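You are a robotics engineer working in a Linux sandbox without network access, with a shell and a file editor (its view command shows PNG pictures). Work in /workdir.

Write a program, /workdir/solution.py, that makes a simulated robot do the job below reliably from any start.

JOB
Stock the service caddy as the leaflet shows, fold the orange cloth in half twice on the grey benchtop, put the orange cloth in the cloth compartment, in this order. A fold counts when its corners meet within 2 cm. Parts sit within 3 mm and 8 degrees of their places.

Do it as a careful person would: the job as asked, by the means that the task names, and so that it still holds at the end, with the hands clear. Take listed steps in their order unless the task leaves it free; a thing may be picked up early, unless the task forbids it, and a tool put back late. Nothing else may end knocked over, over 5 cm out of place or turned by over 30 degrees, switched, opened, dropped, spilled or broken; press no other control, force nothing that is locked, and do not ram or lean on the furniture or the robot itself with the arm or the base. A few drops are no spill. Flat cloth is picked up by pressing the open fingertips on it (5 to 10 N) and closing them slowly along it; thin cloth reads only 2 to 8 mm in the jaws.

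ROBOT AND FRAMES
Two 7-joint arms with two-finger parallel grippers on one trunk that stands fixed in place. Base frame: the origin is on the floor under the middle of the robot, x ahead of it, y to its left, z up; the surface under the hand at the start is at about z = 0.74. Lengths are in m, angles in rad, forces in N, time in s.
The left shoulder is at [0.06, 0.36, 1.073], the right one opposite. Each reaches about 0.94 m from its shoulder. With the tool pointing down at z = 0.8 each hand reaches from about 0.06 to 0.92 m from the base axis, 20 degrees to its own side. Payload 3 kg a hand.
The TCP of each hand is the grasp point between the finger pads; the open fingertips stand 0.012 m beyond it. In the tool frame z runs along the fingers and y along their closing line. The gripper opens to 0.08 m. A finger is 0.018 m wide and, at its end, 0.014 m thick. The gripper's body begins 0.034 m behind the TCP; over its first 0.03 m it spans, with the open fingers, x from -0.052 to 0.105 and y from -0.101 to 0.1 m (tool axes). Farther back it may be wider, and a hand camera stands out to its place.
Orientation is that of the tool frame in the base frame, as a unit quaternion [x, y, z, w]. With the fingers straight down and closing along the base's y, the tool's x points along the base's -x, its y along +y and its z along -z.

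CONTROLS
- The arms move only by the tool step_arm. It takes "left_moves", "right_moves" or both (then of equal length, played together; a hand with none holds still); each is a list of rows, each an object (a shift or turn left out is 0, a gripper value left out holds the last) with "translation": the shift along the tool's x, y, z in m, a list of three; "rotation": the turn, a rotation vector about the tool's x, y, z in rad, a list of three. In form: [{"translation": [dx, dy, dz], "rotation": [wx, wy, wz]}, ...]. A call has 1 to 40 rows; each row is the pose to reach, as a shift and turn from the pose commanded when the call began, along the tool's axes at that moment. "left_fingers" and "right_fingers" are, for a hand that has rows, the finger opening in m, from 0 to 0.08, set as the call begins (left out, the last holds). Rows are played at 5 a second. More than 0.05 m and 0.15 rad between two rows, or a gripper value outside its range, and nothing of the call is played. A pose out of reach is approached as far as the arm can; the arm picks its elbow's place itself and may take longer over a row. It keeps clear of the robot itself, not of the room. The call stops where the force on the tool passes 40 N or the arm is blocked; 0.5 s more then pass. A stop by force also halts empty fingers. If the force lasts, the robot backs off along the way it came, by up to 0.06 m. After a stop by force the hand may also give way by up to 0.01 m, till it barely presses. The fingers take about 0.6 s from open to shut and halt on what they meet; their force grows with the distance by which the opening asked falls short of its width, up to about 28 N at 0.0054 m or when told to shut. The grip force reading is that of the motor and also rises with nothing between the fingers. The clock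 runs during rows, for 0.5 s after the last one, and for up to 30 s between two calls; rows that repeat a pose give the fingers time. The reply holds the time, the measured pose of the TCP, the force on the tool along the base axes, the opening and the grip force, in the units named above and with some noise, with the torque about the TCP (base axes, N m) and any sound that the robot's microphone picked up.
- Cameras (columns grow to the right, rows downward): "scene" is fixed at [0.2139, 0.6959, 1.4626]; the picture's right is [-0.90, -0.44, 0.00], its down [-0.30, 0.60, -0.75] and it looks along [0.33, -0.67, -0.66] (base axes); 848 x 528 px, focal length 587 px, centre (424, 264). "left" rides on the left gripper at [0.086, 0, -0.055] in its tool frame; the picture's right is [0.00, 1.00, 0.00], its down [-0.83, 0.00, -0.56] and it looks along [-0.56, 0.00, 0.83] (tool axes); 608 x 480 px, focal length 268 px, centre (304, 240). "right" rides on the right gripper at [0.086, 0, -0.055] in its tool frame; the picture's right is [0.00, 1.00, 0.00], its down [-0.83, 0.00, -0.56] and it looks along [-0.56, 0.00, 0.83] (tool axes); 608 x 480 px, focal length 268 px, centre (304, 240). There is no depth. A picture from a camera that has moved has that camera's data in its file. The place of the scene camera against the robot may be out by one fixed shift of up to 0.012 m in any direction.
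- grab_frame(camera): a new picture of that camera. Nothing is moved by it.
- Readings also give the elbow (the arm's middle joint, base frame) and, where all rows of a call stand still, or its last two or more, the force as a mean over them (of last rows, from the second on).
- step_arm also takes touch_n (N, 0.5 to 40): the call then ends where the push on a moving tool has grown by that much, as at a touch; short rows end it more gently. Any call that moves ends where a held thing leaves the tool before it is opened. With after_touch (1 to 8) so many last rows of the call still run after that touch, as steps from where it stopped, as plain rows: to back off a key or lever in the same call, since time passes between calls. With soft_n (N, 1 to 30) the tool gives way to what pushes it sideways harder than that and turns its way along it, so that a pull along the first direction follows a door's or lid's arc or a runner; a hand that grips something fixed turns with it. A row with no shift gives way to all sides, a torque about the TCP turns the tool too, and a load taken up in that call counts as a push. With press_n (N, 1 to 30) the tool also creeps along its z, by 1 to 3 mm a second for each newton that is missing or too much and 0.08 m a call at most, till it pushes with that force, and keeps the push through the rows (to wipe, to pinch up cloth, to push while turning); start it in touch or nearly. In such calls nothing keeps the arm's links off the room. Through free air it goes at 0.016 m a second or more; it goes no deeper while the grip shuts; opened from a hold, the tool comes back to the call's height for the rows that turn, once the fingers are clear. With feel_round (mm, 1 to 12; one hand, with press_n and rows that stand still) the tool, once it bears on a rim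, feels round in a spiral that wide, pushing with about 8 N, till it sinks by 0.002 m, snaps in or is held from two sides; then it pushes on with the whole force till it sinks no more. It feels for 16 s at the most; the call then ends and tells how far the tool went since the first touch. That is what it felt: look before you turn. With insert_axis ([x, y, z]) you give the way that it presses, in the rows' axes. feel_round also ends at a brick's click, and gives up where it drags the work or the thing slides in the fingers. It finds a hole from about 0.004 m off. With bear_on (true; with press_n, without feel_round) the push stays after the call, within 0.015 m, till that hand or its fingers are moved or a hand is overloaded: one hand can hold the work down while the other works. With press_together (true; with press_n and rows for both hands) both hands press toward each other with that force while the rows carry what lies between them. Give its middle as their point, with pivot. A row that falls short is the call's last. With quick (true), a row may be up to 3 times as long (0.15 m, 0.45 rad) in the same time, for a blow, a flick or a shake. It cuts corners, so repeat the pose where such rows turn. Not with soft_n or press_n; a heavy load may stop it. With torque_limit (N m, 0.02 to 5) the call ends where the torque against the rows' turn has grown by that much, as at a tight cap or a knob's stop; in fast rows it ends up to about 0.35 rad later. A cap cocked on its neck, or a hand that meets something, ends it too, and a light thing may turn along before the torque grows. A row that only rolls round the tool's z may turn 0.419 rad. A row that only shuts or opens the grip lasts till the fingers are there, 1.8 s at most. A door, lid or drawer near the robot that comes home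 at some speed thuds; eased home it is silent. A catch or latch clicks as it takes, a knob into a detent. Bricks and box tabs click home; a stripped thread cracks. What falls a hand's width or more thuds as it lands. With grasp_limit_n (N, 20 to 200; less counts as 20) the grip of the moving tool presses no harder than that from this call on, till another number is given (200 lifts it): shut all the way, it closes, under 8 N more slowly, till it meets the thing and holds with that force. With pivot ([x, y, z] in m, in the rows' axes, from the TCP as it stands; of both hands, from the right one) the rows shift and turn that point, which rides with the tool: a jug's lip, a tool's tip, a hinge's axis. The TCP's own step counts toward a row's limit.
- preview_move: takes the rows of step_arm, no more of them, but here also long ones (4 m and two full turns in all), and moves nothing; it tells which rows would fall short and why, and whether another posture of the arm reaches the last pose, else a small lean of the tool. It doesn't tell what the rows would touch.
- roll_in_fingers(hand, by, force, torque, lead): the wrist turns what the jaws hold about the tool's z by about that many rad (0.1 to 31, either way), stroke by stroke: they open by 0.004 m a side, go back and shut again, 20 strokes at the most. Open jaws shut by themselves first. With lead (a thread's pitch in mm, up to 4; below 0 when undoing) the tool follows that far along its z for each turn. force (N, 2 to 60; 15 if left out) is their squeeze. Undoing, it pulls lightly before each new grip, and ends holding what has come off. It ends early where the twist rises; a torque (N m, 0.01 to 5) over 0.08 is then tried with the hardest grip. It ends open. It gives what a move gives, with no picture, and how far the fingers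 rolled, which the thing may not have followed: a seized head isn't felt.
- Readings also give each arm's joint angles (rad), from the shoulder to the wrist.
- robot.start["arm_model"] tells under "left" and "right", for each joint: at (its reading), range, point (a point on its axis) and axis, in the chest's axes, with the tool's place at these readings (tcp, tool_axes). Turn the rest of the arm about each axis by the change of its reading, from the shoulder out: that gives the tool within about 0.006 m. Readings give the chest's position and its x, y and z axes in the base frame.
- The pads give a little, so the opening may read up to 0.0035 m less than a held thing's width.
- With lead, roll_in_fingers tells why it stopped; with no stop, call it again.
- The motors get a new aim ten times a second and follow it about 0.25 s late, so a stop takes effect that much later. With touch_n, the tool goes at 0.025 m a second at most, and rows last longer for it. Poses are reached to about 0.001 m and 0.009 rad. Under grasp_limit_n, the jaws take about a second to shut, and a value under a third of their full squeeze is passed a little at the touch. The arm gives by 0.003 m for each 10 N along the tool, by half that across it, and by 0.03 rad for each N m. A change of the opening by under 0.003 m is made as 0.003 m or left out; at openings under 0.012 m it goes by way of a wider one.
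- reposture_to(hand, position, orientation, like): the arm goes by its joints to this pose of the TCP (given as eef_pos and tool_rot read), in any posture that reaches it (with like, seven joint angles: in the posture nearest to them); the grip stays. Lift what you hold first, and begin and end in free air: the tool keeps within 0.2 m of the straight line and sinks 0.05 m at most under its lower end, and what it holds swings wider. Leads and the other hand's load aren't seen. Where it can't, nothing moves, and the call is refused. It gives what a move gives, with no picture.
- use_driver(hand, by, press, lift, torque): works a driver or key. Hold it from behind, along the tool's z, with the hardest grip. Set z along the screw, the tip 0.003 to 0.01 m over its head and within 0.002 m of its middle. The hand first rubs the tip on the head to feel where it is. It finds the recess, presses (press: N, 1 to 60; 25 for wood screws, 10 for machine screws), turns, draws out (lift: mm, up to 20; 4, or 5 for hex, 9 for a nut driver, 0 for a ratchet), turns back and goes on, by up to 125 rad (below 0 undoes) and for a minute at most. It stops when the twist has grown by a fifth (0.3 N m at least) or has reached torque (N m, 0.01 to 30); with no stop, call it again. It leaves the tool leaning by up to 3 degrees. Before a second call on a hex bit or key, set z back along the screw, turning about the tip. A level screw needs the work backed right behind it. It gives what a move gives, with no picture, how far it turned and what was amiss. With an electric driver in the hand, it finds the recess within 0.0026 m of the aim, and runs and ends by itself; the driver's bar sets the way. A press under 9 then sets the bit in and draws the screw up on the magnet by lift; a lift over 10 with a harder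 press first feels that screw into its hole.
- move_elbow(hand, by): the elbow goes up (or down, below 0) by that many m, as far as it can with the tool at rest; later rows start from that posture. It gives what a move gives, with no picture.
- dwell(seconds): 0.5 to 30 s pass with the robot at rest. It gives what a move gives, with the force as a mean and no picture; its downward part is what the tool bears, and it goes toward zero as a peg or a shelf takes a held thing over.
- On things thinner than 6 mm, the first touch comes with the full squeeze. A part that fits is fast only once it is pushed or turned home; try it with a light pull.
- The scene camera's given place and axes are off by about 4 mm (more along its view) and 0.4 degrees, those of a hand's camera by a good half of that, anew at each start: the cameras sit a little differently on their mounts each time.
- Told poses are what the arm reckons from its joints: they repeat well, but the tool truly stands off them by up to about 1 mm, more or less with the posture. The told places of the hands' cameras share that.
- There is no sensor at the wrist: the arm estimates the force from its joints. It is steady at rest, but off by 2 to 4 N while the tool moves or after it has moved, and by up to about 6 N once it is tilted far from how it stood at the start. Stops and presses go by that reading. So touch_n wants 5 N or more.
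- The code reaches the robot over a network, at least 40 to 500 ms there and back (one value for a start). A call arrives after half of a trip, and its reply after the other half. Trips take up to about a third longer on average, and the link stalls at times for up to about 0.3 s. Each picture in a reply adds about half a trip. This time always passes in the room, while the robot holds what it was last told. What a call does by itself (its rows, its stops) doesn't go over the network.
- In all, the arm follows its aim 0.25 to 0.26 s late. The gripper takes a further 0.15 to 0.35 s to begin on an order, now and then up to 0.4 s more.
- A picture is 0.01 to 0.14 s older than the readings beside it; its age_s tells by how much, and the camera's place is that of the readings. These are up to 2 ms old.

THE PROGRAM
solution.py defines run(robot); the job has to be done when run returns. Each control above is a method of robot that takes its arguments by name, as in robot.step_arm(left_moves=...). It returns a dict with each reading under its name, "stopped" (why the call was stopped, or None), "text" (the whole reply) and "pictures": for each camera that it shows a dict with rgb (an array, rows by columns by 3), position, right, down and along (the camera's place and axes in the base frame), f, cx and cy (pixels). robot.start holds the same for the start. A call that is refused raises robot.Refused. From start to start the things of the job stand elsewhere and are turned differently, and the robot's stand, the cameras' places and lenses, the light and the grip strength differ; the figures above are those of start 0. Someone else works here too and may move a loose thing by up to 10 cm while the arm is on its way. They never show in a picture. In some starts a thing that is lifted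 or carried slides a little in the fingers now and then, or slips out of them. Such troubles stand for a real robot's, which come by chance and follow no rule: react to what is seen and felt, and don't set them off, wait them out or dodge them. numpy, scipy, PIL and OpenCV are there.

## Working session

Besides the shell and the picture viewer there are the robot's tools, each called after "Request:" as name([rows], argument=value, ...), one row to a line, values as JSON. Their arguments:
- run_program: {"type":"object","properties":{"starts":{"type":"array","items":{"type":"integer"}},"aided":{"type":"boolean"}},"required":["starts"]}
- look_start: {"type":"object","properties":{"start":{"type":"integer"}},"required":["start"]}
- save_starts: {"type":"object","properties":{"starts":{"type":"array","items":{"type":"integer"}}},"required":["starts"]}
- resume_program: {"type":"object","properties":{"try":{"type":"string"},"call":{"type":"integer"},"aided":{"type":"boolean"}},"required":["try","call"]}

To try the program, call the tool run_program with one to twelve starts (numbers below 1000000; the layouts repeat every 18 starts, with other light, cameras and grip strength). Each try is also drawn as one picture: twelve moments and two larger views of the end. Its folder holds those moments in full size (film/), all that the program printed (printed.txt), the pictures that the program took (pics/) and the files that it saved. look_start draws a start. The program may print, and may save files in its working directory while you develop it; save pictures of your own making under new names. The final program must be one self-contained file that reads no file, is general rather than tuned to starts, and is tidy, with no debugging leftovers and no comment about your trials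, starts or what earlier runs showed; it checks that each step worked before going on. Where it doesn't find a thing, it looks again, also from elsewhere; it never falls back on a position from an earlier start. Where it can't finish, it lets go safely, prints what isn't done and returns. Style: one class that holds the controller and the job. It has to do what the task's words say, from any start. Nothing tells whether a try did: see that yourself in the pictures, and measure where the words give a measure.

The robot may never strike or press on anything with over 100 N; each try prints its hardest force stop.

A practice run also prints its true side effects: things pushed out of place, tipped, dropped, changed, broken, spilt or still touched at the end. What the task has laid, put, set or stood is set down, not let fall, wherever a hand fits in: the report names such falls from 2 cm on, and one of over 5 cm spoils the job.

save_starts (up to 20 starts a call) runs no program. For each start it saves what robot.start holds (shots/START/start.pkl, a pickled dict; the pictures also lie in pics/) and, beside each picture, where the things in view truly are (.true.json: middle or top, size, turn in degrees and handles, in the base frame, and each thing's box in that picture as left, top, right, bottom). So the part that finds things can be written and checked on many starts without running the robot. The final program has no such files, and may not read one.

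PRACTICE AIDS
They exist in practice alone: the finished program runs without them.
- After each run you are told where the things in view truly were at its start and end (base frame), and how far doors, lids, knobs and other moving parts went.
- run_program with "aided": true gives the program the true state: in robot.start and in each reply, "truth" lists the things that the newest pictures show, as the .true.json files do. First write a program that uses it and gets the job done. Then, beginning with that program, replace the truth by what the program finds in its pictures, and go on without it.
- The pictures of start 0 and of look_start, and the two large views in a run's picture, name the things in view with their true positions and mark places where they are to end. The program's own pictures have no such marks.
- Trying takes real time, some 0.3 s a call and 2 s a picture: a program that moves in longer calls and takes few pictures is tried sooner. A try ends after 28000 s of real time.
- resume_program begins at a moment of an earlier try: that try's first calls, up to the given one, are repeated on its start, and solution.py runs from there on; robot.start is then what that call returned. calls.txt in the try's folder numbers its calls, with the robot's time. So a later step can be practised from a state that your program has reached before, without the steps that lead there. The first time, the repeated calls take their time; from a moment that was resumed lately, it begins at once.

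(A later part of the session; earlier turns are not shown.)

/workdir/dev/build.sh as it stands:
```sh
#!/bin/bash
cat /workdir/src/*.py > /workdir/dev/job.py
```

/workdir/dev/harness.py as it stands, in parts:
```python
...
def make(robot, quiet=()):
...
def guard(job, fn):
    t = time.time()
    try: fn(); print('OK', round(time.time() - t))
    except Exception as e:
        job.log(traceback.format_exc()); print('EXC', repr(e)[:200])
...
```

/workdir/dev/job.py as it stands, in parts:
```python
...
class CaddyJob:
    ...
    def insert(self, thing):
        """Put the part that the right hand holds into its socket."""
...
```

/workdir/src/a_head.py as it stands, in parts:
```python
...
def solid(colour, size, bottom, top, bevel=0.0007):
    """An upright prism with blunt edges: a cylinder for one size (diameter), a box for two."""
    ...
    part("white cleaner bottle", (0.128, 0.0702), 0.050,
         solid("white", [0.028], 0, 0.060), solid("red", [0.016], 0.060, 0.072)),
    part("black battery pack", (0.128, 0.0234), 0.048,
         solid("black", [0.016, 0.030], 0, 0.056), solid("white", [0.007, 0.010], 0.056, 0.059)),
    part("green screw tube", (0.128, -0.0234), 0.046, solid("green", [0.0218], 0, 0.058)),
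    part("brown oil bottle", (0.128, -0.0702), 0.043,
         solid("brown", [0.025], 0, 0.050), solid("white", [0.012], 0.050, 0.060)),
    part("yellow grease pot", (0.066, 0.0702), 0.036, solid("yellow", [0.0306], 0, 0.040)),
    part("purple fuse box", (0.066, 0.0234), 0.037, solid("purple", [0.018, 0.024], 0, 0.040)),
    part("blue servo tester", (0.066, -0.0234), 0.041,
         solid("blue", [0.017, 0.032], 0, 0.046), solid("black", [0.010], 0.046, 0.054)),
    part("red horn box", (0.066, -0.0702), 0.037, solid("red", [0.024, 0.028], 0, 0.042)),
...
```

```bash
cd /workdir; cat src/e_parts.py src/z_run.py; cat dev/harness.py; cat dev/base.py; cat solution.py
```

```text
    # ------------------------------------------------------------ finding the parts

    def in_sight(self, view, point):
        return leaflet_distance(self.leaflet, np.linspace(point, view.camera[:3, 3], 30)).min() > 0.004

    def search(self, thing, views, spots, postures):
        """The best place for a part among the spots and postures, and its score from 0 to 1."""
        best, best_place = 0.0, None
        for posture in postures:
            middle = carry(posture, thing.key.points.mean(0) + UP * 0.25 * (thing.key.top - thing.key.bottom))
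            hits = [np.nan_to_num(sample(cv2.dilate(np.nan_to_num(likeness(view, thing.key.colour)), np.ones((5, 5))),
                                         pixels(view, spots + middle))) for view in views]
            left = spots[np.max(hits, axis=0) > 0.5]
            while len(left):
                close = np.abs(left - left[0]).max(1) < 0.05
                group, left = left[close], left[~close]
                centre = group.mean(0)
                seeing = [view for view in views if self.in_sight(view, centre + middle)]
                if not seeing:
                    continue
                scores = np.stack([part_scores(thing, view, place(centre) @ posture, group - centre) for view in seeing], 1)
                scores = np.nansum(scores, 1) / (np.isfinite(scores).sum(1) + 0.1)
                if scores.max() > best:
                    best, best_place = scores.max(), place(group[scores.argmax()]) @ posture
        return best_place, best

    def standing(self, thing, count=12):
        return [place((0, 0, 0), yaw) for yaw in np.linspace(0, math.pi, 1 if thing.round else count, endpoint=False)]

    def bench_spots(self, pitch):
        half = np.r_[BENCH_SIZE, 0] / 2 + [0.004, 0.004, 0]
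        spots = carry(self.bench, block(-half, half, pitch))
        beside = np.abs(carry(np.linalg.inv(self.caddy), spots)[:, :2]) > np.array(CADDY_SIZE[:2]) / 2 + 0.005
        return spots[beside.any(1) & (leaflet_distance(self.leaflet, spots) > 0.005)]

    def cloth_spots(self, views, z):
        """The spots over the bench at which every view that has them shows the cloth."""
        spots = self.bench_spots(0.006) + UP * z
        shown = np.stack([sample(likeness(view, "orange"), pixels(view, spots)) for view in views], 1)
        spots = spots[np.nan_to_num(mean_seen(shown, 0)) > 0.75]
        for matrix in self.places.values():
            spots = spots[np.linalg.norm((spots - matrix[:3, 3])[:, :2], axis=1) > 0.02]
        return spots

    def scan(self, stands=((-0.2, 0.0), (-0.15, 0.27), (0.02, 0.36))):
        """Look over the bench for the parts that are not stocked yet, and for the cloth."""
        self.park("right")
        views = []
        for spot in stands:
            pose = viewing(carry(self.bench, np.r_[spot, 0]), 0.36, 0, -0.2)
            pose = next((p for p in (pose, shifted(pose, [-0.06, 0, 0]), shifted(pose, [-0.12, 0, 0]))
                         if self.clearance("left", [p], 0.08) > 0.015), None)
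            if pose is not None and self.travel("left", pose, 0.08):
                views.append(self.look("left"))
        spots = self.bench_spots(0.003)
        for thing in PARTS:
            if thing.name not in self.stocked:
                matrix, score = self.search(thing, views, spots, self.standing(thing, 6))
                self.places.pop(thing.name, None)
                if score > 0.4:
                    self.places[thing.name] = refine(views, matrix, lambda v, m: part_outline(thing, v, m),
                                                     (0.002, 0.002, 0, 0, 0, 0 if thing.round else 0.3), (2, 1.5))[0]
        self.heap = self.cloth_spots(views, 0.015)

    def measure(self, thing, view, around, span=0.03):
        """The place of a part that stands near a point, from one close view; None if it is not there."""
        spots = around + block((-span, -span, 0), (span, span, 0), 0.002)
        matrix, score = self.search(thing, [view], spots, self.standing(thing))
        if score < 0.4:
            return None
        matrix, share = refine([view], matrix, lambda v, m: part_outline(thing, v, m),
                               (0.002, 0.002, 0, 0, 0, 0 if thing.round else 0.2), (4, 2.5, 1.5))
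        return matrix if share > 0.5 else None

    # ------------------------------------------------------------ moving the parts

    def hover(self, thing, grasp):
        return backed(grasp, thing.height - thing.hold + FINGERTIP + 0.015)

    def grasps(self, thing, hand, matrix, final):
        """Ways to take a standing part, the best first. A final one also suits its socket."""
        point = carry(matrix, UP * thing.hold)
        natural = 0.6 * heading(point - SHOULDER[hand])
        turns = np.arange(-12, 13) * math.pi / 12 if thing.round else np.arange(-2, 3) * math.pi / 2
        first = natural if thing.round else wrap(heading(matrix[:2, 0]), natural, math.pi)
        found = []
        for turn, pitch in itertools.product(turns, (0,) if final else (0, 0.2, 0.4, 0.6, -0.2, -0.4)):
            across = not thing.round and abs(math.cos(turn)) > 0.5
            if across and final:
                continue
            width = thing.size[int(across or thing.round)]
            pose = pose_at(point, first + turn, pitch)
            for margin in (0.008, 0.004):
                opening = width + 2 * margin
                gap = self.clearance(hand, [pose, self.hover(thing, pose)], opening, thing)
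                tips = carry(tool_place(pose), np.vstack(fingers(opening, PAD)))
                to_cloth = np.linalg.norm(tips[:, None, :2] - self.heap[None, :, :2], axis=2).min(initial=1)
                cost = (0.25 * abs(first + turn - natural) + 2 * abs(pitch) + 150 * max(0, 0.014 - gap)
                        + 60 * max(0, 0.012 - to_cloth) + 100 * (0.008 - margin))
                if gap > (0.004 if final else 0.001):
                    found.append(Bag(hand=hand, pose=pose, opening=opening, width=width, cost=cost, final=final))
                if gap > 0.012 or gap < -0.004:
                    break
        return sorted(found, key=lambda g: g.cost)

    def choose_grasp(self, thing):
        matrix = self.places[thing.name]
        options = self.grasps(thing, "right", matrix, True)[:1]
        if not options or options[0].cost > 1.5:
            for hand in HANDS:
                options += self.grasps(thing, hand, matrix, False)[:1]
        return min(options, key=lambda g: g.cost + 1.5 * (not g.final), default=None)

    def pick(self, thing):
        """Take a part from the bench. Returns the grasp, or None if the part is not in the hand."""
        for _ in range(4):
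            grasp = self.choose_grasp(thing)
            if grasp is None:
                return None
            hand, expected = grasp.hand, self.places[thing.name]
            self.park(OTHER[hand])
            if not self.travel(hand, self.hover(thing, grasp.pose), grasp.opening):
                return None
            view = self.look(hand)
            around = np.r_[expected[:2, 3], self.table]
            matrix = self.measure(thing, view, around)
            if matrix is None:
                matrix = self.measure(thing, view, around, 0.11)
            if matrix is None:
                return None
            self.places[thing.name] = matrix
            turn = 0 if thing.round else wrap(heading(matrix[:2, 0]) - heading(expected[:2, 0]), 0, math.pi)
            grasp.pose = pose_at(carry(matrix, UP * thing.hold), grasp.pose[3] + turn, grasp.pose[4])
            if (np.linalg.norm(matrix[:2, 3] - expected[:2, 3]) < 0.008 and abs(turn) < 0.25
                    and self.clearance(hand, [grasp.pose], grasp.opening, thing) > 0.001):
                break
        else:
            return None
        hover = self.hover(thing, grasp.pose)
        self.move({hand: [hover, backed(hover, -0.01)]}, step=0.01)
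        if self.move({hand: [grasp.pose]}, step=0.005, touch_n=10):
            self.grip({hand: 0})
            if abs(self.opening(hand) + 0.0015 - grasp.width) < 0.004:
                in_hand = np.linalg.inv(self.tool(hand)) @ self.places.pop(thing.name)
                in_hand[1, 3] = 0
                self.held[hand] = Bag(thing=thing, matrix=in_hand, width=self.opening(hand), opening=grasp.opening)
                return grasp
            self.grip({hand: grasp.opening})
        self.move({hand: [hover]}, step=0.02)
        return None

    def still_held(self, hand):
        if self.held[hand] is not None and self.opening(hand) < self.held[hand].width - 0.005:
            self.held[hand] = None
        return self.held[hand] is not None

    def measure_held(self, hand, view):
        """Bring up to date how the held part sits in the fingers."""
        held, tool = self.held[hand], self.tool(hand)
        thing, matrix = held.thing, tool @ held.matrix
        slides = block((-0.009, 0, -0.004), (0.009, 0, 0.024), 0.0015)
        best, start = -np.inf, matrix
        for lean in np.arange(-0.3, 0.31, 0.1):
            leaning = tool @ place((0, 0, 0), (0, lean, 0)) @ held.matrix
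            scores = np.nan_to_num(part_scores(thing, view, leaning, slides @ tool[:3, :3].T))
            scores -= 4 * np.linalg.norm(slides, axis=1) + 0.3 * abs(lean)
            if scores.max() > best:
                best, start = scores.max(), place(tool[:3, :3] @ slides[scores.argmax()]) @ leaning
        fits = [refine([view], guess, lambda v, m: part_outline(thing, v, m), spread, reaches, axes=tool)
                for guess, spread, reaches in ((matrix, (0.0007, 0.0005, 0.0003, 0, 0.005, 0.01), (3, 2, 1.5)),
                                               (start, (0.003, 0.0005, 0.003, 0, 0.08, 0.01), (8, 5, 3, 2, 1.5)))]
        matrix, share = max(fits, key=lambda fit: fit[1] + 0.08 * (fit is fits[0]))
        if share > 0.4:
            held.matrix = np.linalg.inv(tool) @ matrix
        return share > 0.4

    def setting(self, hand, point, yaw):
        """The tool pose with this yaw that has the held part upright on the point."""
        matrix = self.held[hand].matrix
        pose = pose_at((0, 0, 0), yaw, math.atan2(matrix[0, 2], -matrix[2, 2]) * -1)
        return shifted(pose, point - carry(tool_place(pose), matrix[:3, 3]))

    def let_go(self, hand, opening):
        """Open the fingers round a part that stands, and draw them off it."""
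        held, pose = self.held[hand], self.pose(hand)
        self.places[held.thing.name] = self.tool(hand) @ held.matrix
        self.grip({hand: opening})
        self.held[hand] = None
        self.move({hand: [self.hover(held.thing, pose)]}, step=0.015)

    def free_spot(self, hand):
        """Where to stand the held part so that the right hand can take it to its socket."""
        held = self.held[hand]
        spots = self.bench_spots(0.015)
        local = carry(np.linalg.inv(self.bench), spots)
        gaps = np.min([self.room(spots + UP * 0.03), leaflet_distance(self.leaflet, spots) - 0.03,
                       np.linalg.norm(spots[:, None, :2] - self.heap[None, :, :2], axis=2).min(1, initial=1),
                       local[:, 0] + BENCH_SIZE[0] / 2 + 0.01, BENCH_SIZE[1] / 2 - local[:, 1],
                       carry(np.linalg.inv(self.caddy), spots)[:, 1] - CADDY_SIZE[1] / 2], axis=0)
        stretch = np.max([np.linalg.norm((spots - SHOULDER[h])[:, :2], axis=1) for h in (hand, "right")], axis=0)
        merit = np.minimum(gaps, 0.075) - 0.05 * stretch - np.maximum(0, stretch - 0.72)
        for spot in spots[np.argsort(-merit)[:40]]:
            natural = 0.6 * heading(spot - SHOULDER[hand])
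            for turn in (0, 0.5, -0.5, 1, -1):
                pose = self.setting(hand, spot, natural + turn)
                if (self.clearance(hand, [pose, shifted(pose, UP * 0.03)], held.opening) > 0.01
                        and self.grasps(held.thing, "right", tool_place(pose) @ held.matrix, True)):
                    return spot, pose[3]
        return spots[merit.argmax()], 0.0

    def set_aside(self, hand):
        """Stand the held part on a free spot of the bench."""
        held = self.held[hand]
        spot, yaw = self.free_spot(hand)
        self.travel(hand, shifted(self.setting(hand, spot, yaw), UP * 0.03))
        if self.still_held(hand):
            self.measure_held(hand, self.look(hand))
            pose = self.setting(hand, spot, yaw)
            self.move({hand: [shifted(pose, UP * 0.008)]}, step=0.015)
            self.move({hand: [shifted(pose, UP * -0.001)]}, step=0.003, touch_n=6)
        if self.still_held(hand):
            self.let_go(hand, held.opening)

    def socket(self, thing, caddy):
        return caddy @ place(np.r_[thing.socket, CADDY_FLOOR])

    def socket_yaw(self, thing):
        """The yaw of the right hand that has the most room at the part's socket."""
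        held, goal = self.held["right"], self.socket(thing, self.caddy)
        if thing.round:
            yaws = np.arange(-3, 9) * math.pi / 8
        else:
            skew = heading((tool_place(pose_at((0, 0, 0))) @ held.matrix)[:2, 0])
            yaws = wrap(heading(goal[:2, 0]) - skew, math.pi / 2, math.pi) + np.array([0, -math.pi])

        def merit(yaw):
            pose = self.setting("right", goal[:3, 3], yaw)
            gap = self.clearance("right", [pose, shifted(pose, UP * 0.025)], held.width + 0.009)
            return min(gap, 0.009) - 0.001 * abs(yaw - math.pi / 2)

        return max(yaws, key=merit)

    def find_sockets(self, view, hidden=()):
        """The caddy's place as this view shows it, and the share of its rims that is met."""
        bodies = [carry(self.places[p.name], p.points) for p in PARTS if p.name in self.stocked]
        return refine([without(view, bodies + list(hidden))], self.caddy, socket_outline,
                      (0.001, 0.001, 0.0003, 0, 0, 0.002), (5, 3, 1.5), True)

    def insert(self, thing):
        """Put the part that the right hand holds into its socket."""
        hand, depth = "right", SOCKET_RIM - CADDY_FLOOR
        yaw, caddy = self.socket_yaw(thing), self.caddy
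        self.travel(hand, shifted(self.setting(hand, self.socket(thing, caddy)[:3, 3], yaw), UP * (depth + 0.03)))
        for nudge in ((0, 0), (0, 0), (0.002, 0), (-0.002, 0), (0, 0.002), (0, -0.002)):
            if not self.still_held(hand):
                return
            view = self.look(hand)
            self.measure_held(hand, view)
            seen, share = self.find_sockets(view, [carry(self.tool(hand) @ self.held[hand].matrix, thing.points)])
            caddy = seen if share > 0.5 else caddy
            home = self.setting(hand, carry(self.socket(thing, caddy), np.r_[nudge, 0]), yaw)
            self.move({hand: [shifted(home, UP * (depth + 0.004))] * 2}, step=0.015)
            self.move({hand: [shifted(home, UP * -0.001)]}, step=0.004, touch_n=9)
            if self.still_held(hand) and self.pose(hand)[2] < home[2] + 0.006:
                self.let_go(hand, self.held[hand].width + 0.009)
                return
            self.move({hand: [shifted(self.pose(hand), UP * 0.015)]}, step=0.01)
        if self.still_held(hand):
            self.set_aside(hand)

    def seated(self, thing):
        """Whether the right hand's camera shows the part home in its socket."""
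        view, goal = self.look("right"), self.socket(thing, self.caddy)
        matrix, share = refine([view], goal, lambda v, m: part_outline(thing, v, m),
                               (0.001, 0.001, 0.001, 0, 0, 0), (4, 2, 1.5))
        score = part_scores(thing, view, matrix, np.zeros((1, 3)))[0]
        return score > 0.2 and np.linalg.norm(matrix[:3, 3] - goal[:3, 3]) < 0.003

    def stock(self, thing):
        for _ in range(7):
            if thing.name not in self.places:
                self.scan()
            if thing.name not in self.places:
                continue
            grasp = self.pick(thing)
            if grasp is None:
                self.places.pop(thing.name, None)
            elif not grasp.final:
                self.set_aside(grasp.hand)
            else:
                self.insert(thing)
                if self.seated(thing):
                    self.places[thing.name] = self.socket(thing, self.caddy)
                    self.stocked.add(thing.name)
                    return
        raise RuntimeError(f"the {thing.name} could not be stocked")

    # ------------------------------------------------------------ the job

    def run(self):
        self.survey()
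        self.scan()
        for thing in PARTS:
            self.stock(thing)


def run(robot):
    CaddyJob(robot).run()
"""dev harness: logs calls, truth comparisons, and saves views"""
import sys, time, pickle, traceback, os, functools
import numpy as np
import job as J
from job import *
np.set_printoptions(precision=4, suppress=True, linewidth=200)
class Spy:
    def __init__(s, robot, log): s.r = robot; s.start = robot.start; s.Refused = robot.Refused; s.truth = {}; s.log = log; s.n = 0; s.t = 0; s.take(robot.start)
    def take(s, r):
        for t in r.get('truth') or []: s.truth[t['name']] = t
        s.t = r.get('t', s.t)
    def __getattr__(s, name):
        def f(**kw):
            r = getattr(s.r, name)(**kw); s.take(r); s.n += 1
            if name == 'step_arm':
                hs = [h for h in HANDS if h + '_moves' in kw]
                extra = {k: (round(v, 4) if isinstance(v, float) else v) for k, v in kw.items() if 'moves' not in k}
                s.log(f"  . {len(kw[hs[0] + '_moves'])}r", *[f"{h[0]}{r[h + '_eef_pos']} w{r[h + '_grip_width']} F{r[h + '_force']}" for h in hs], extra or '', ('STOP ' + r['stopped'][:110]) if r['stopped'] else '', [f'{k}:{v}' for k, v in r.items() if 'sound' in k or 'heard' in k or 'short' in k] or '')
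            return r
        return f
def short(v):
    if isinstance(v, np.ndarray):
        if v.shape == (4, 4): return f"[{v[:3, 3]} yaw {np.degrees(heading(v[:2, 0])):.1f} tilt {np.degrees(np.arccos(np.clip(v[2, 2], -1, 1))):.1f}]"
        return str(v.round(4).tolist()) if v.size <= 16 else f'arr{v.shape}'
    if isinstance(v, Bag):
        if hasattr(v, 'name'): return v.name.split()[0]
        if hasattr(v, 'rgb'): return 'view'
        return '{' + ' '.join(f'{k}={short(x)}' for k, x in vars(v).items()) + '}'
    if isinstance(v, (tuple, list)): return '(' + ', '.join(short(x) for x in v[:8]) + ')'
    if isinstance(v, dict): return '{' + ', '.join(f'{k}:{short(x)}' for k, x in v.items()) + '}'
    if isinstance(v, (float, np.floating)): return f'{v:.4f}'
    return 'fn' if callable(v) else str(v)
QUIET = set('tool pose opening rows move grip near room clearance parking park look in_sight standing bench_spots hover grasps still_held setting socket run cloth_spots'.split())
def make(robot, quiet=()):
    f = open('log.txt', 'w'); t0 = time.time()
    def log(*a): print(f'{spy.n:4d} {spy.t:6.1f}', *a, file=f, flush=True)
    spy = Spy(robot, log); job = J.CaddyJob(spy); job.log = log; job.spy = spy
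    def wrapm(name):
        m = getattr(job, name)
        def g(*a, **k):
            if name in ('stock', 'pick', 'insert', 'set_aside', 'scan'): log('>>', name, *[short(x) for x in a])
            c = time.process_time(); r = m(*a, **k); c = time.process_time() - c
            x = ''
            th = a[0] if a and isinstance(a[0], Bag) and hasattr(a[0], 'name') else None
            if name == 'measure_held' and job.held[a[0]]:
                h = job.held[a[0]]; M = job.tool(a[0]) @ h.matrix; T = spy.truth.get(h.thing.name)
                x = f"inhand {h.matrix[:3, 3]} lean {h.matrix[0, 2]:.3f}" + (f" ERR {1000 * (carry(M, UP * h.thing.height / 2) - T['centre']).round(4)} ttilt {T['tilt']}" if T else '')
            if name == 'measure' and r is not None and th.name in spy.truth:
                T = spy.truth[th.name]; x = f"ERR {1000 * (r[:2, 3] - T['centre'][:2]).round(4)} " + ('' if th.round else f"{wrap(np.degrees(heading(r[:2, 0])) + 90 - T['yaw'], 0, 180):.1f}")
            if name == 'seated' and th.name in spy.truth:
                T = spy.truth[th.name]; x = f"TRUE off {1000 * (T['centre'] - carry(job.socket(th, job.caddy), UP * th.height / 2)).round(4)} yaw {T['yaw']} tilt {T['tilt']}"
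            if name == 'calibrate': x = f"{1000 * job.mount[a[0]][:3, 3]} {1000 * Rotation.from_matrix(job.mount[a[0]][:3, :3]).as_rotvec()} caddy {short(job.caddy)}"
            if name == 'scan': x = {n.split()[0]: ((1000 * (m_[:2, 3] - spy.truth[n]['centre'][:2])).round(1).tolist() if n in spy.truth else m_[:2, 3]) for n, m_ in job.places.items()}
            log(name, *[short(v) for v in a], '->', short(r), x, f'cpu {c:.1f}' if c > 1 else '')
            return r
        setattr(job, name, g)
    for name, v in vars(J.CaddyJob).items():
        if callable(v) and not name.startswith('_') and name not in QUIET and name not in quiet: wrapm(name)
    for fn in ('refine',):
        orig = getattr(J, fn)
        def g(*a, orig=orig, **k):
            r = orig(*a, **k); log('    refine', short(r)); return r
        setattr(J, fn, g)
    look = job.look
    def lk(hand):
        v = look(hand); log('  look', hand)
        os.makedirs('views', exist_ok=True)
        st = {k: x for k, x in vars(job).items() if not callable(x) and k not in ('robot', 'spy')}
        st['reading'] = {k: x for k, x in job.reading.items() if k not in ('pictures', 'text')}
        pickle.dump((Bag(**{**vars(v), 'rgb': v.rgb.astype(np.float16)}), st, dict(spy.truth)), open(f'views/{spy.n:04d}.pkl', 'wb'))
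        return v
    job.look = lk
    return job
def guard(job, fn):
    t = time.time()
    try: fn(); print('OK', round(time.time() - t))
    except Exception as e:
        job.log(traceback.format_exc()); print('EXC', repr(e)[:200])
def load(path):
    v, st, truth = pickle.load(open(path, 'rb')); v.rgb = v.rgb.astype(np.float32); v.maps = {}
    job = J.CaddyJob(Bag(start=None)); vars(job).update(st)
    for h in job.held.values():
        if h is not None: h.thing = next(p for p in PARTS if p.name == h.thing.name)
    return v, job, truth
import numpy as np, cv2, math
from scipy.spatial.transform import Rotation as Rot

DOWN = np.array([[-1., 0, 0], [0, 1, 0], [0, 0, -1]])
def rz(a): return Rot.from_rotvec([0, 0, a]).as_matrix()
def tool(yaw=0., pitch=0., roll=0.):
    """pitch>0: fingers lean forward (away from camera side); pitch=-0.596: camera straight down"""
    return rz(yaw) @ Rot.from_rotvec([0, -pitch, 0]).as_matrix() @ Rot.from_rotvec([roll, 0, 0]).as_matrix() @ DOWN

class Base:
    def __init__(s, robot):
        s.robot = robot; s.last = robot.start; s.n = 0
    def pos(s, h): return np.array(s.last[h + '_eef_pos'])
    def rot(s, h): return Rot.from_quat(s.last[h + '_tool_rot']).as_matrix()
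    def rows(s, h, way, n=None, step=0.045, turn=0.14):
        p0, R0 = s.pos(h), s.rot(h); out = []; p, R = p0, R0
        for k, (q, Q) in enumerate(way):
            q = np.array(q, float); Q = R if Q is None else Q
            w = Rot.from_matrix(R.T @ Q).as_rotvec()
            m = n[k] if n else max(1, math.ceil(max(np.linalg.norm(q - p) / step, np.linalg.norm(w) / turn)))
            for i in range(1, m + 1):
                pi = p + (q - p) * i / m; Ri = R @ Rot.from_rotvec(w * i / m).as_matrix()
                out.append({'translation': (R0.T @ (pi - p0)).tolist(), 'rotation': Rot.from_matrix(R0.T @ Ri).as_rotvec().tolist()})
            p, R = q, Q
        return out
    def call(s, **kw):
        s.last = s.robot.step_arm(**kw)
        if s.last['stopped']: print('STOP', s.last['stopped'])
        return s.last
    def move(s, h, p, R=None, grip=None, step=0.045, **kw):
        if grip is not None: kw[h + '_fingers'] = grip
        while True:
            rows = s.rows(h, [(p, R)], step=step)
            r = s.call(**{h + '_moves': rows[:40]}, **kw)
            if len(rows) <= 40 or r['stopped']: return r
    def both(s, pl, Rl, pr, Rr, step=0.045, **kw):
        n = max(len(s.rows('left', [(pl, Rl)], step=step)), len(s.rows('right', [(pr, Rr)], step=step)))
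        while True:
            r = s.call(left_moves=s.rows('left', [(pl, Rl)], [n])[:40], right_moves=s.rows('right', [(pr, Rr)], [n])[:40], **kw)
            n -= 40
            if n <= 0 or r['stopped']: return r
    def grip(s, h, w, n=4, **kw):
        return s.call(**{h + '_moves': [{}] * n, h + '_fingers': w}, **kw)
    def shot(s, cam):
        r = s.robot.grab_frame(camera=cam); s.shot_reply = r
        return r['pictures'][cam]
import sys
sys.path.insert(0, '/workdir/dev')
from harness import *
def run(robot):
    job = make(robot)
    guard(job, lambda: (job.survey(), job.scan()))
```

```bash
cd /workdir; python - <<'E'
import re
s=open('src/a_head.py').read()
s=s.replace('solid("white", [0.028], 0, 0.060), solid("red", [0.016], 0.060, 0.072)','solid("white", [0.028], 0, 0.0613), solid("red", [0.0156], 0.0613, 0.072)')
s=s.replace('solid("white", [0.007, 0.010], 0.056, 0.059)','solid("white", [0.007, 0.011], 0.056, 0.0593)')
s=s.replace('solid("brown", [0.025], 0, 0.050), solid("white", [0.012], 0.050, 0.060)','solid("brown", [0.025], 0, 0.0495), solid("white", [0.0124], 0.0495, 0.060)')
s=s.replace('solid("yellow", [0.0306], 0, 0.040)','solid("yellow", [0.0309], 0, 0.040)')
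s=s.replace('solid("black", [0.010], 0.046, 0.054)','solid("black", [0.0097], 0.046, 0.0544)')
open('src/a_head.py','w').write(s)
E
dev/build.sh; cat > solution.py <<'E'
import sys
sys.path.insert(0, '/workdir/dev')
from harness import *
def run(robot):
    job = make(robot)
    guard(job, job.run)
E
python -c "
import sys; sys.path.insert(0,'dev'); import job"
```

```text
(no output)
```

Request:
run_program(starts=[0,12], aided=true)

```text
start 0: the program ran to its end; ended at 252 s after 113 calls; force stops 0; side effects: none; picture: runs/007_start0/film.png
truly, at the start (base frame, m): white cleaner bottle middle [0.739, 0.281, 0.776], turned -87.0 degrees; black battery pack middle [0.481, 0.226, 0.769], turned -85.0 degrees; green screw tube middle [0.579, 0.274, 0.769], turned -154.0 degrees; brown oil bottle middle [0.428, 0.224, 0.77], turned -32.0 degrees; yellow grease pot middle [0.646, 0.203, 0.76], turned 83.0 degrees; purple fuse box middle [0.45, 0.021, 0.76], turned -17.0 degrees; blue servo tester middle [0.528, 0.068, 0.767], turned 132.0 degrees; red horn box middle [0.642, 0.092, 0.761], turned 133.0 degrees; orange cloth middle [0.563, -0.093, 0.757], its own corners [[0.652, -0.069, 0.741], [0.584, -0.129, 0.74], [0.512, -0.116, 0.777], [0.596, -0.027, 0.746]], 22% lying open; grey benchtop top [0.642, -0.075, 0.74], turned -90.0 degrees; cloth compartment top [0.496, -0.353, 0.744], turned -90.0 degrees; service caddy middle [0.555, -0.353, 0.752], turned -90.0 degrees; service caddy leaflet middle [0.8, -0.012, 0.873], turned -92.0 degrees
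truly, at the end (base frame, m): black battery pack middle [0.481, 0.226, 0.769], turned -85.0 degrees; green screw tube middle [0.579, 0.274, 0.769], turned -154.0 degrees; brown oil bottle middle [0.428, 0.224, 0.77], turned -32.0 degrees; yellow grease pot middle [0.646, 0.203, 0.76], turned 83.0 degrees; purple fuse box middle [0.45, 0.021, 0.76], turned -17.0 degrees; blue servo tester middle [0.528, 0.068, 0.767], turned 132.0 degrees; red horn box middle [0.642, 0.092, 0.761], turned 133.0 degrees; orange cloth middle [0.563, -0.093, 0.757], its own corners [[0.652, -0.069, 0.741], [0.584, -0.129, 0.74], [0.512, -0.116, 0.777], [0.596, -0.027, 0.746]], 22% lying open; grey benchtop top [0.642, -0.075, 0.74], turned -90.0 degrees; service caddy leaflet middle [0.8, -0.012, 0.873], turned -92.0 degrees
EXC RuntimeError('the black battery pack could not be stocked')

start 12: the program ran to its end; ended at 189 s after 90 calls; force stops 0; side effects: none; picture: runs/007_start12/film.png
truly, at the start (base frame, m): white cleaner bottle middle [0.38, 0.059, 0.776], turned 60.0 degrees; black battery pack middle [0.579, 0.038, 0.769], turned 19.0 degrees; green screw tube middle [0.327, 0.048, 0.769], turned 25.0 degrees; brown oil bottle middle [0.337, -0.136, 0.77], turned -127.0 degrees; yellow grease pot middle [0.705, 0.097, 0.76], turned -39.0 degrees; purple fuse box middle [0.455, 0.07, 0.76], turned 64.0 degrees; blue servo tester middle [0.364, -0.023, 0.767], turned -97.0 degrees; red horn box middle [0.589, 0.171, 0.761], turned -106.0 degrees; orange cloth middle [0.467, -0.157, 0.76], its own corners [[0.568, -0.165, 0.742], [0.515, -0.214, 0.741], [0.387, -0.186, 0.741], [0.484, -0.073, 0.741]], 24% lying open; grey benchtop top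 [0.543, -0.225, 0.74], turned -90.0 degrees; cloth compartment top [0.396, -0.503, 0.744], turned -90.0 degrees; service caddy middle [0.455, -0.503, 0.752], turned -90.0 degrees; service caddy leaflet middle [0.736, -0.19, 0.873], turned -91.0 degrees
truly, at the end (base frame, m): white cleaner bottle middle [0.38, 0.059, 0.776], turned 60.0 degrees; black battery pack middle [0.579, 0.038, 0.769], turned 19.0 degrees; green screw tube middle [0.327, 0.048, 0.769], turned 25.0 degrees; brown oil bottle middle [0.337, -0.136, 0.77], turned -127.0 degrees; yellow grease pot middle [0.705, 0.097, 0.76], turned -39.0 degrees; purple fuse box middle [0.455, 0.07, 0.76], turned 64.0 degrees; blue servo tester middle [0.364, -0.023, 0.767], turned -97.0 degrees; red horn box middle [0.589, 0.171, 0.761], turned -106.0 degrees; orange cloth middle [0.467, -0.157, 0.76], its own corners [[0.568, -0.165, 0.742], [0.515, -0.214, 0.741], [0.387, -0.186, 0.741], [0.484, -0.073, 0.741]], 24% lying open; grey benchtop top [0.543, -0.225, 0.74], turned -90.0 degrees; cloth compartment top [0.396, -0.503, 0.744], turned -90.0 degrees; service caddy leaflet middle [0.736, -0.19, 0.873], turned -91.0 degrees
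truly, parts that move: door lever turns from 0 (shut) to 40 (open) degrees: -0 at the start, -0 to -0 on the way, -0 at the end
EXC RuntimeError('the white cleaner bottle could not be stocked')
```

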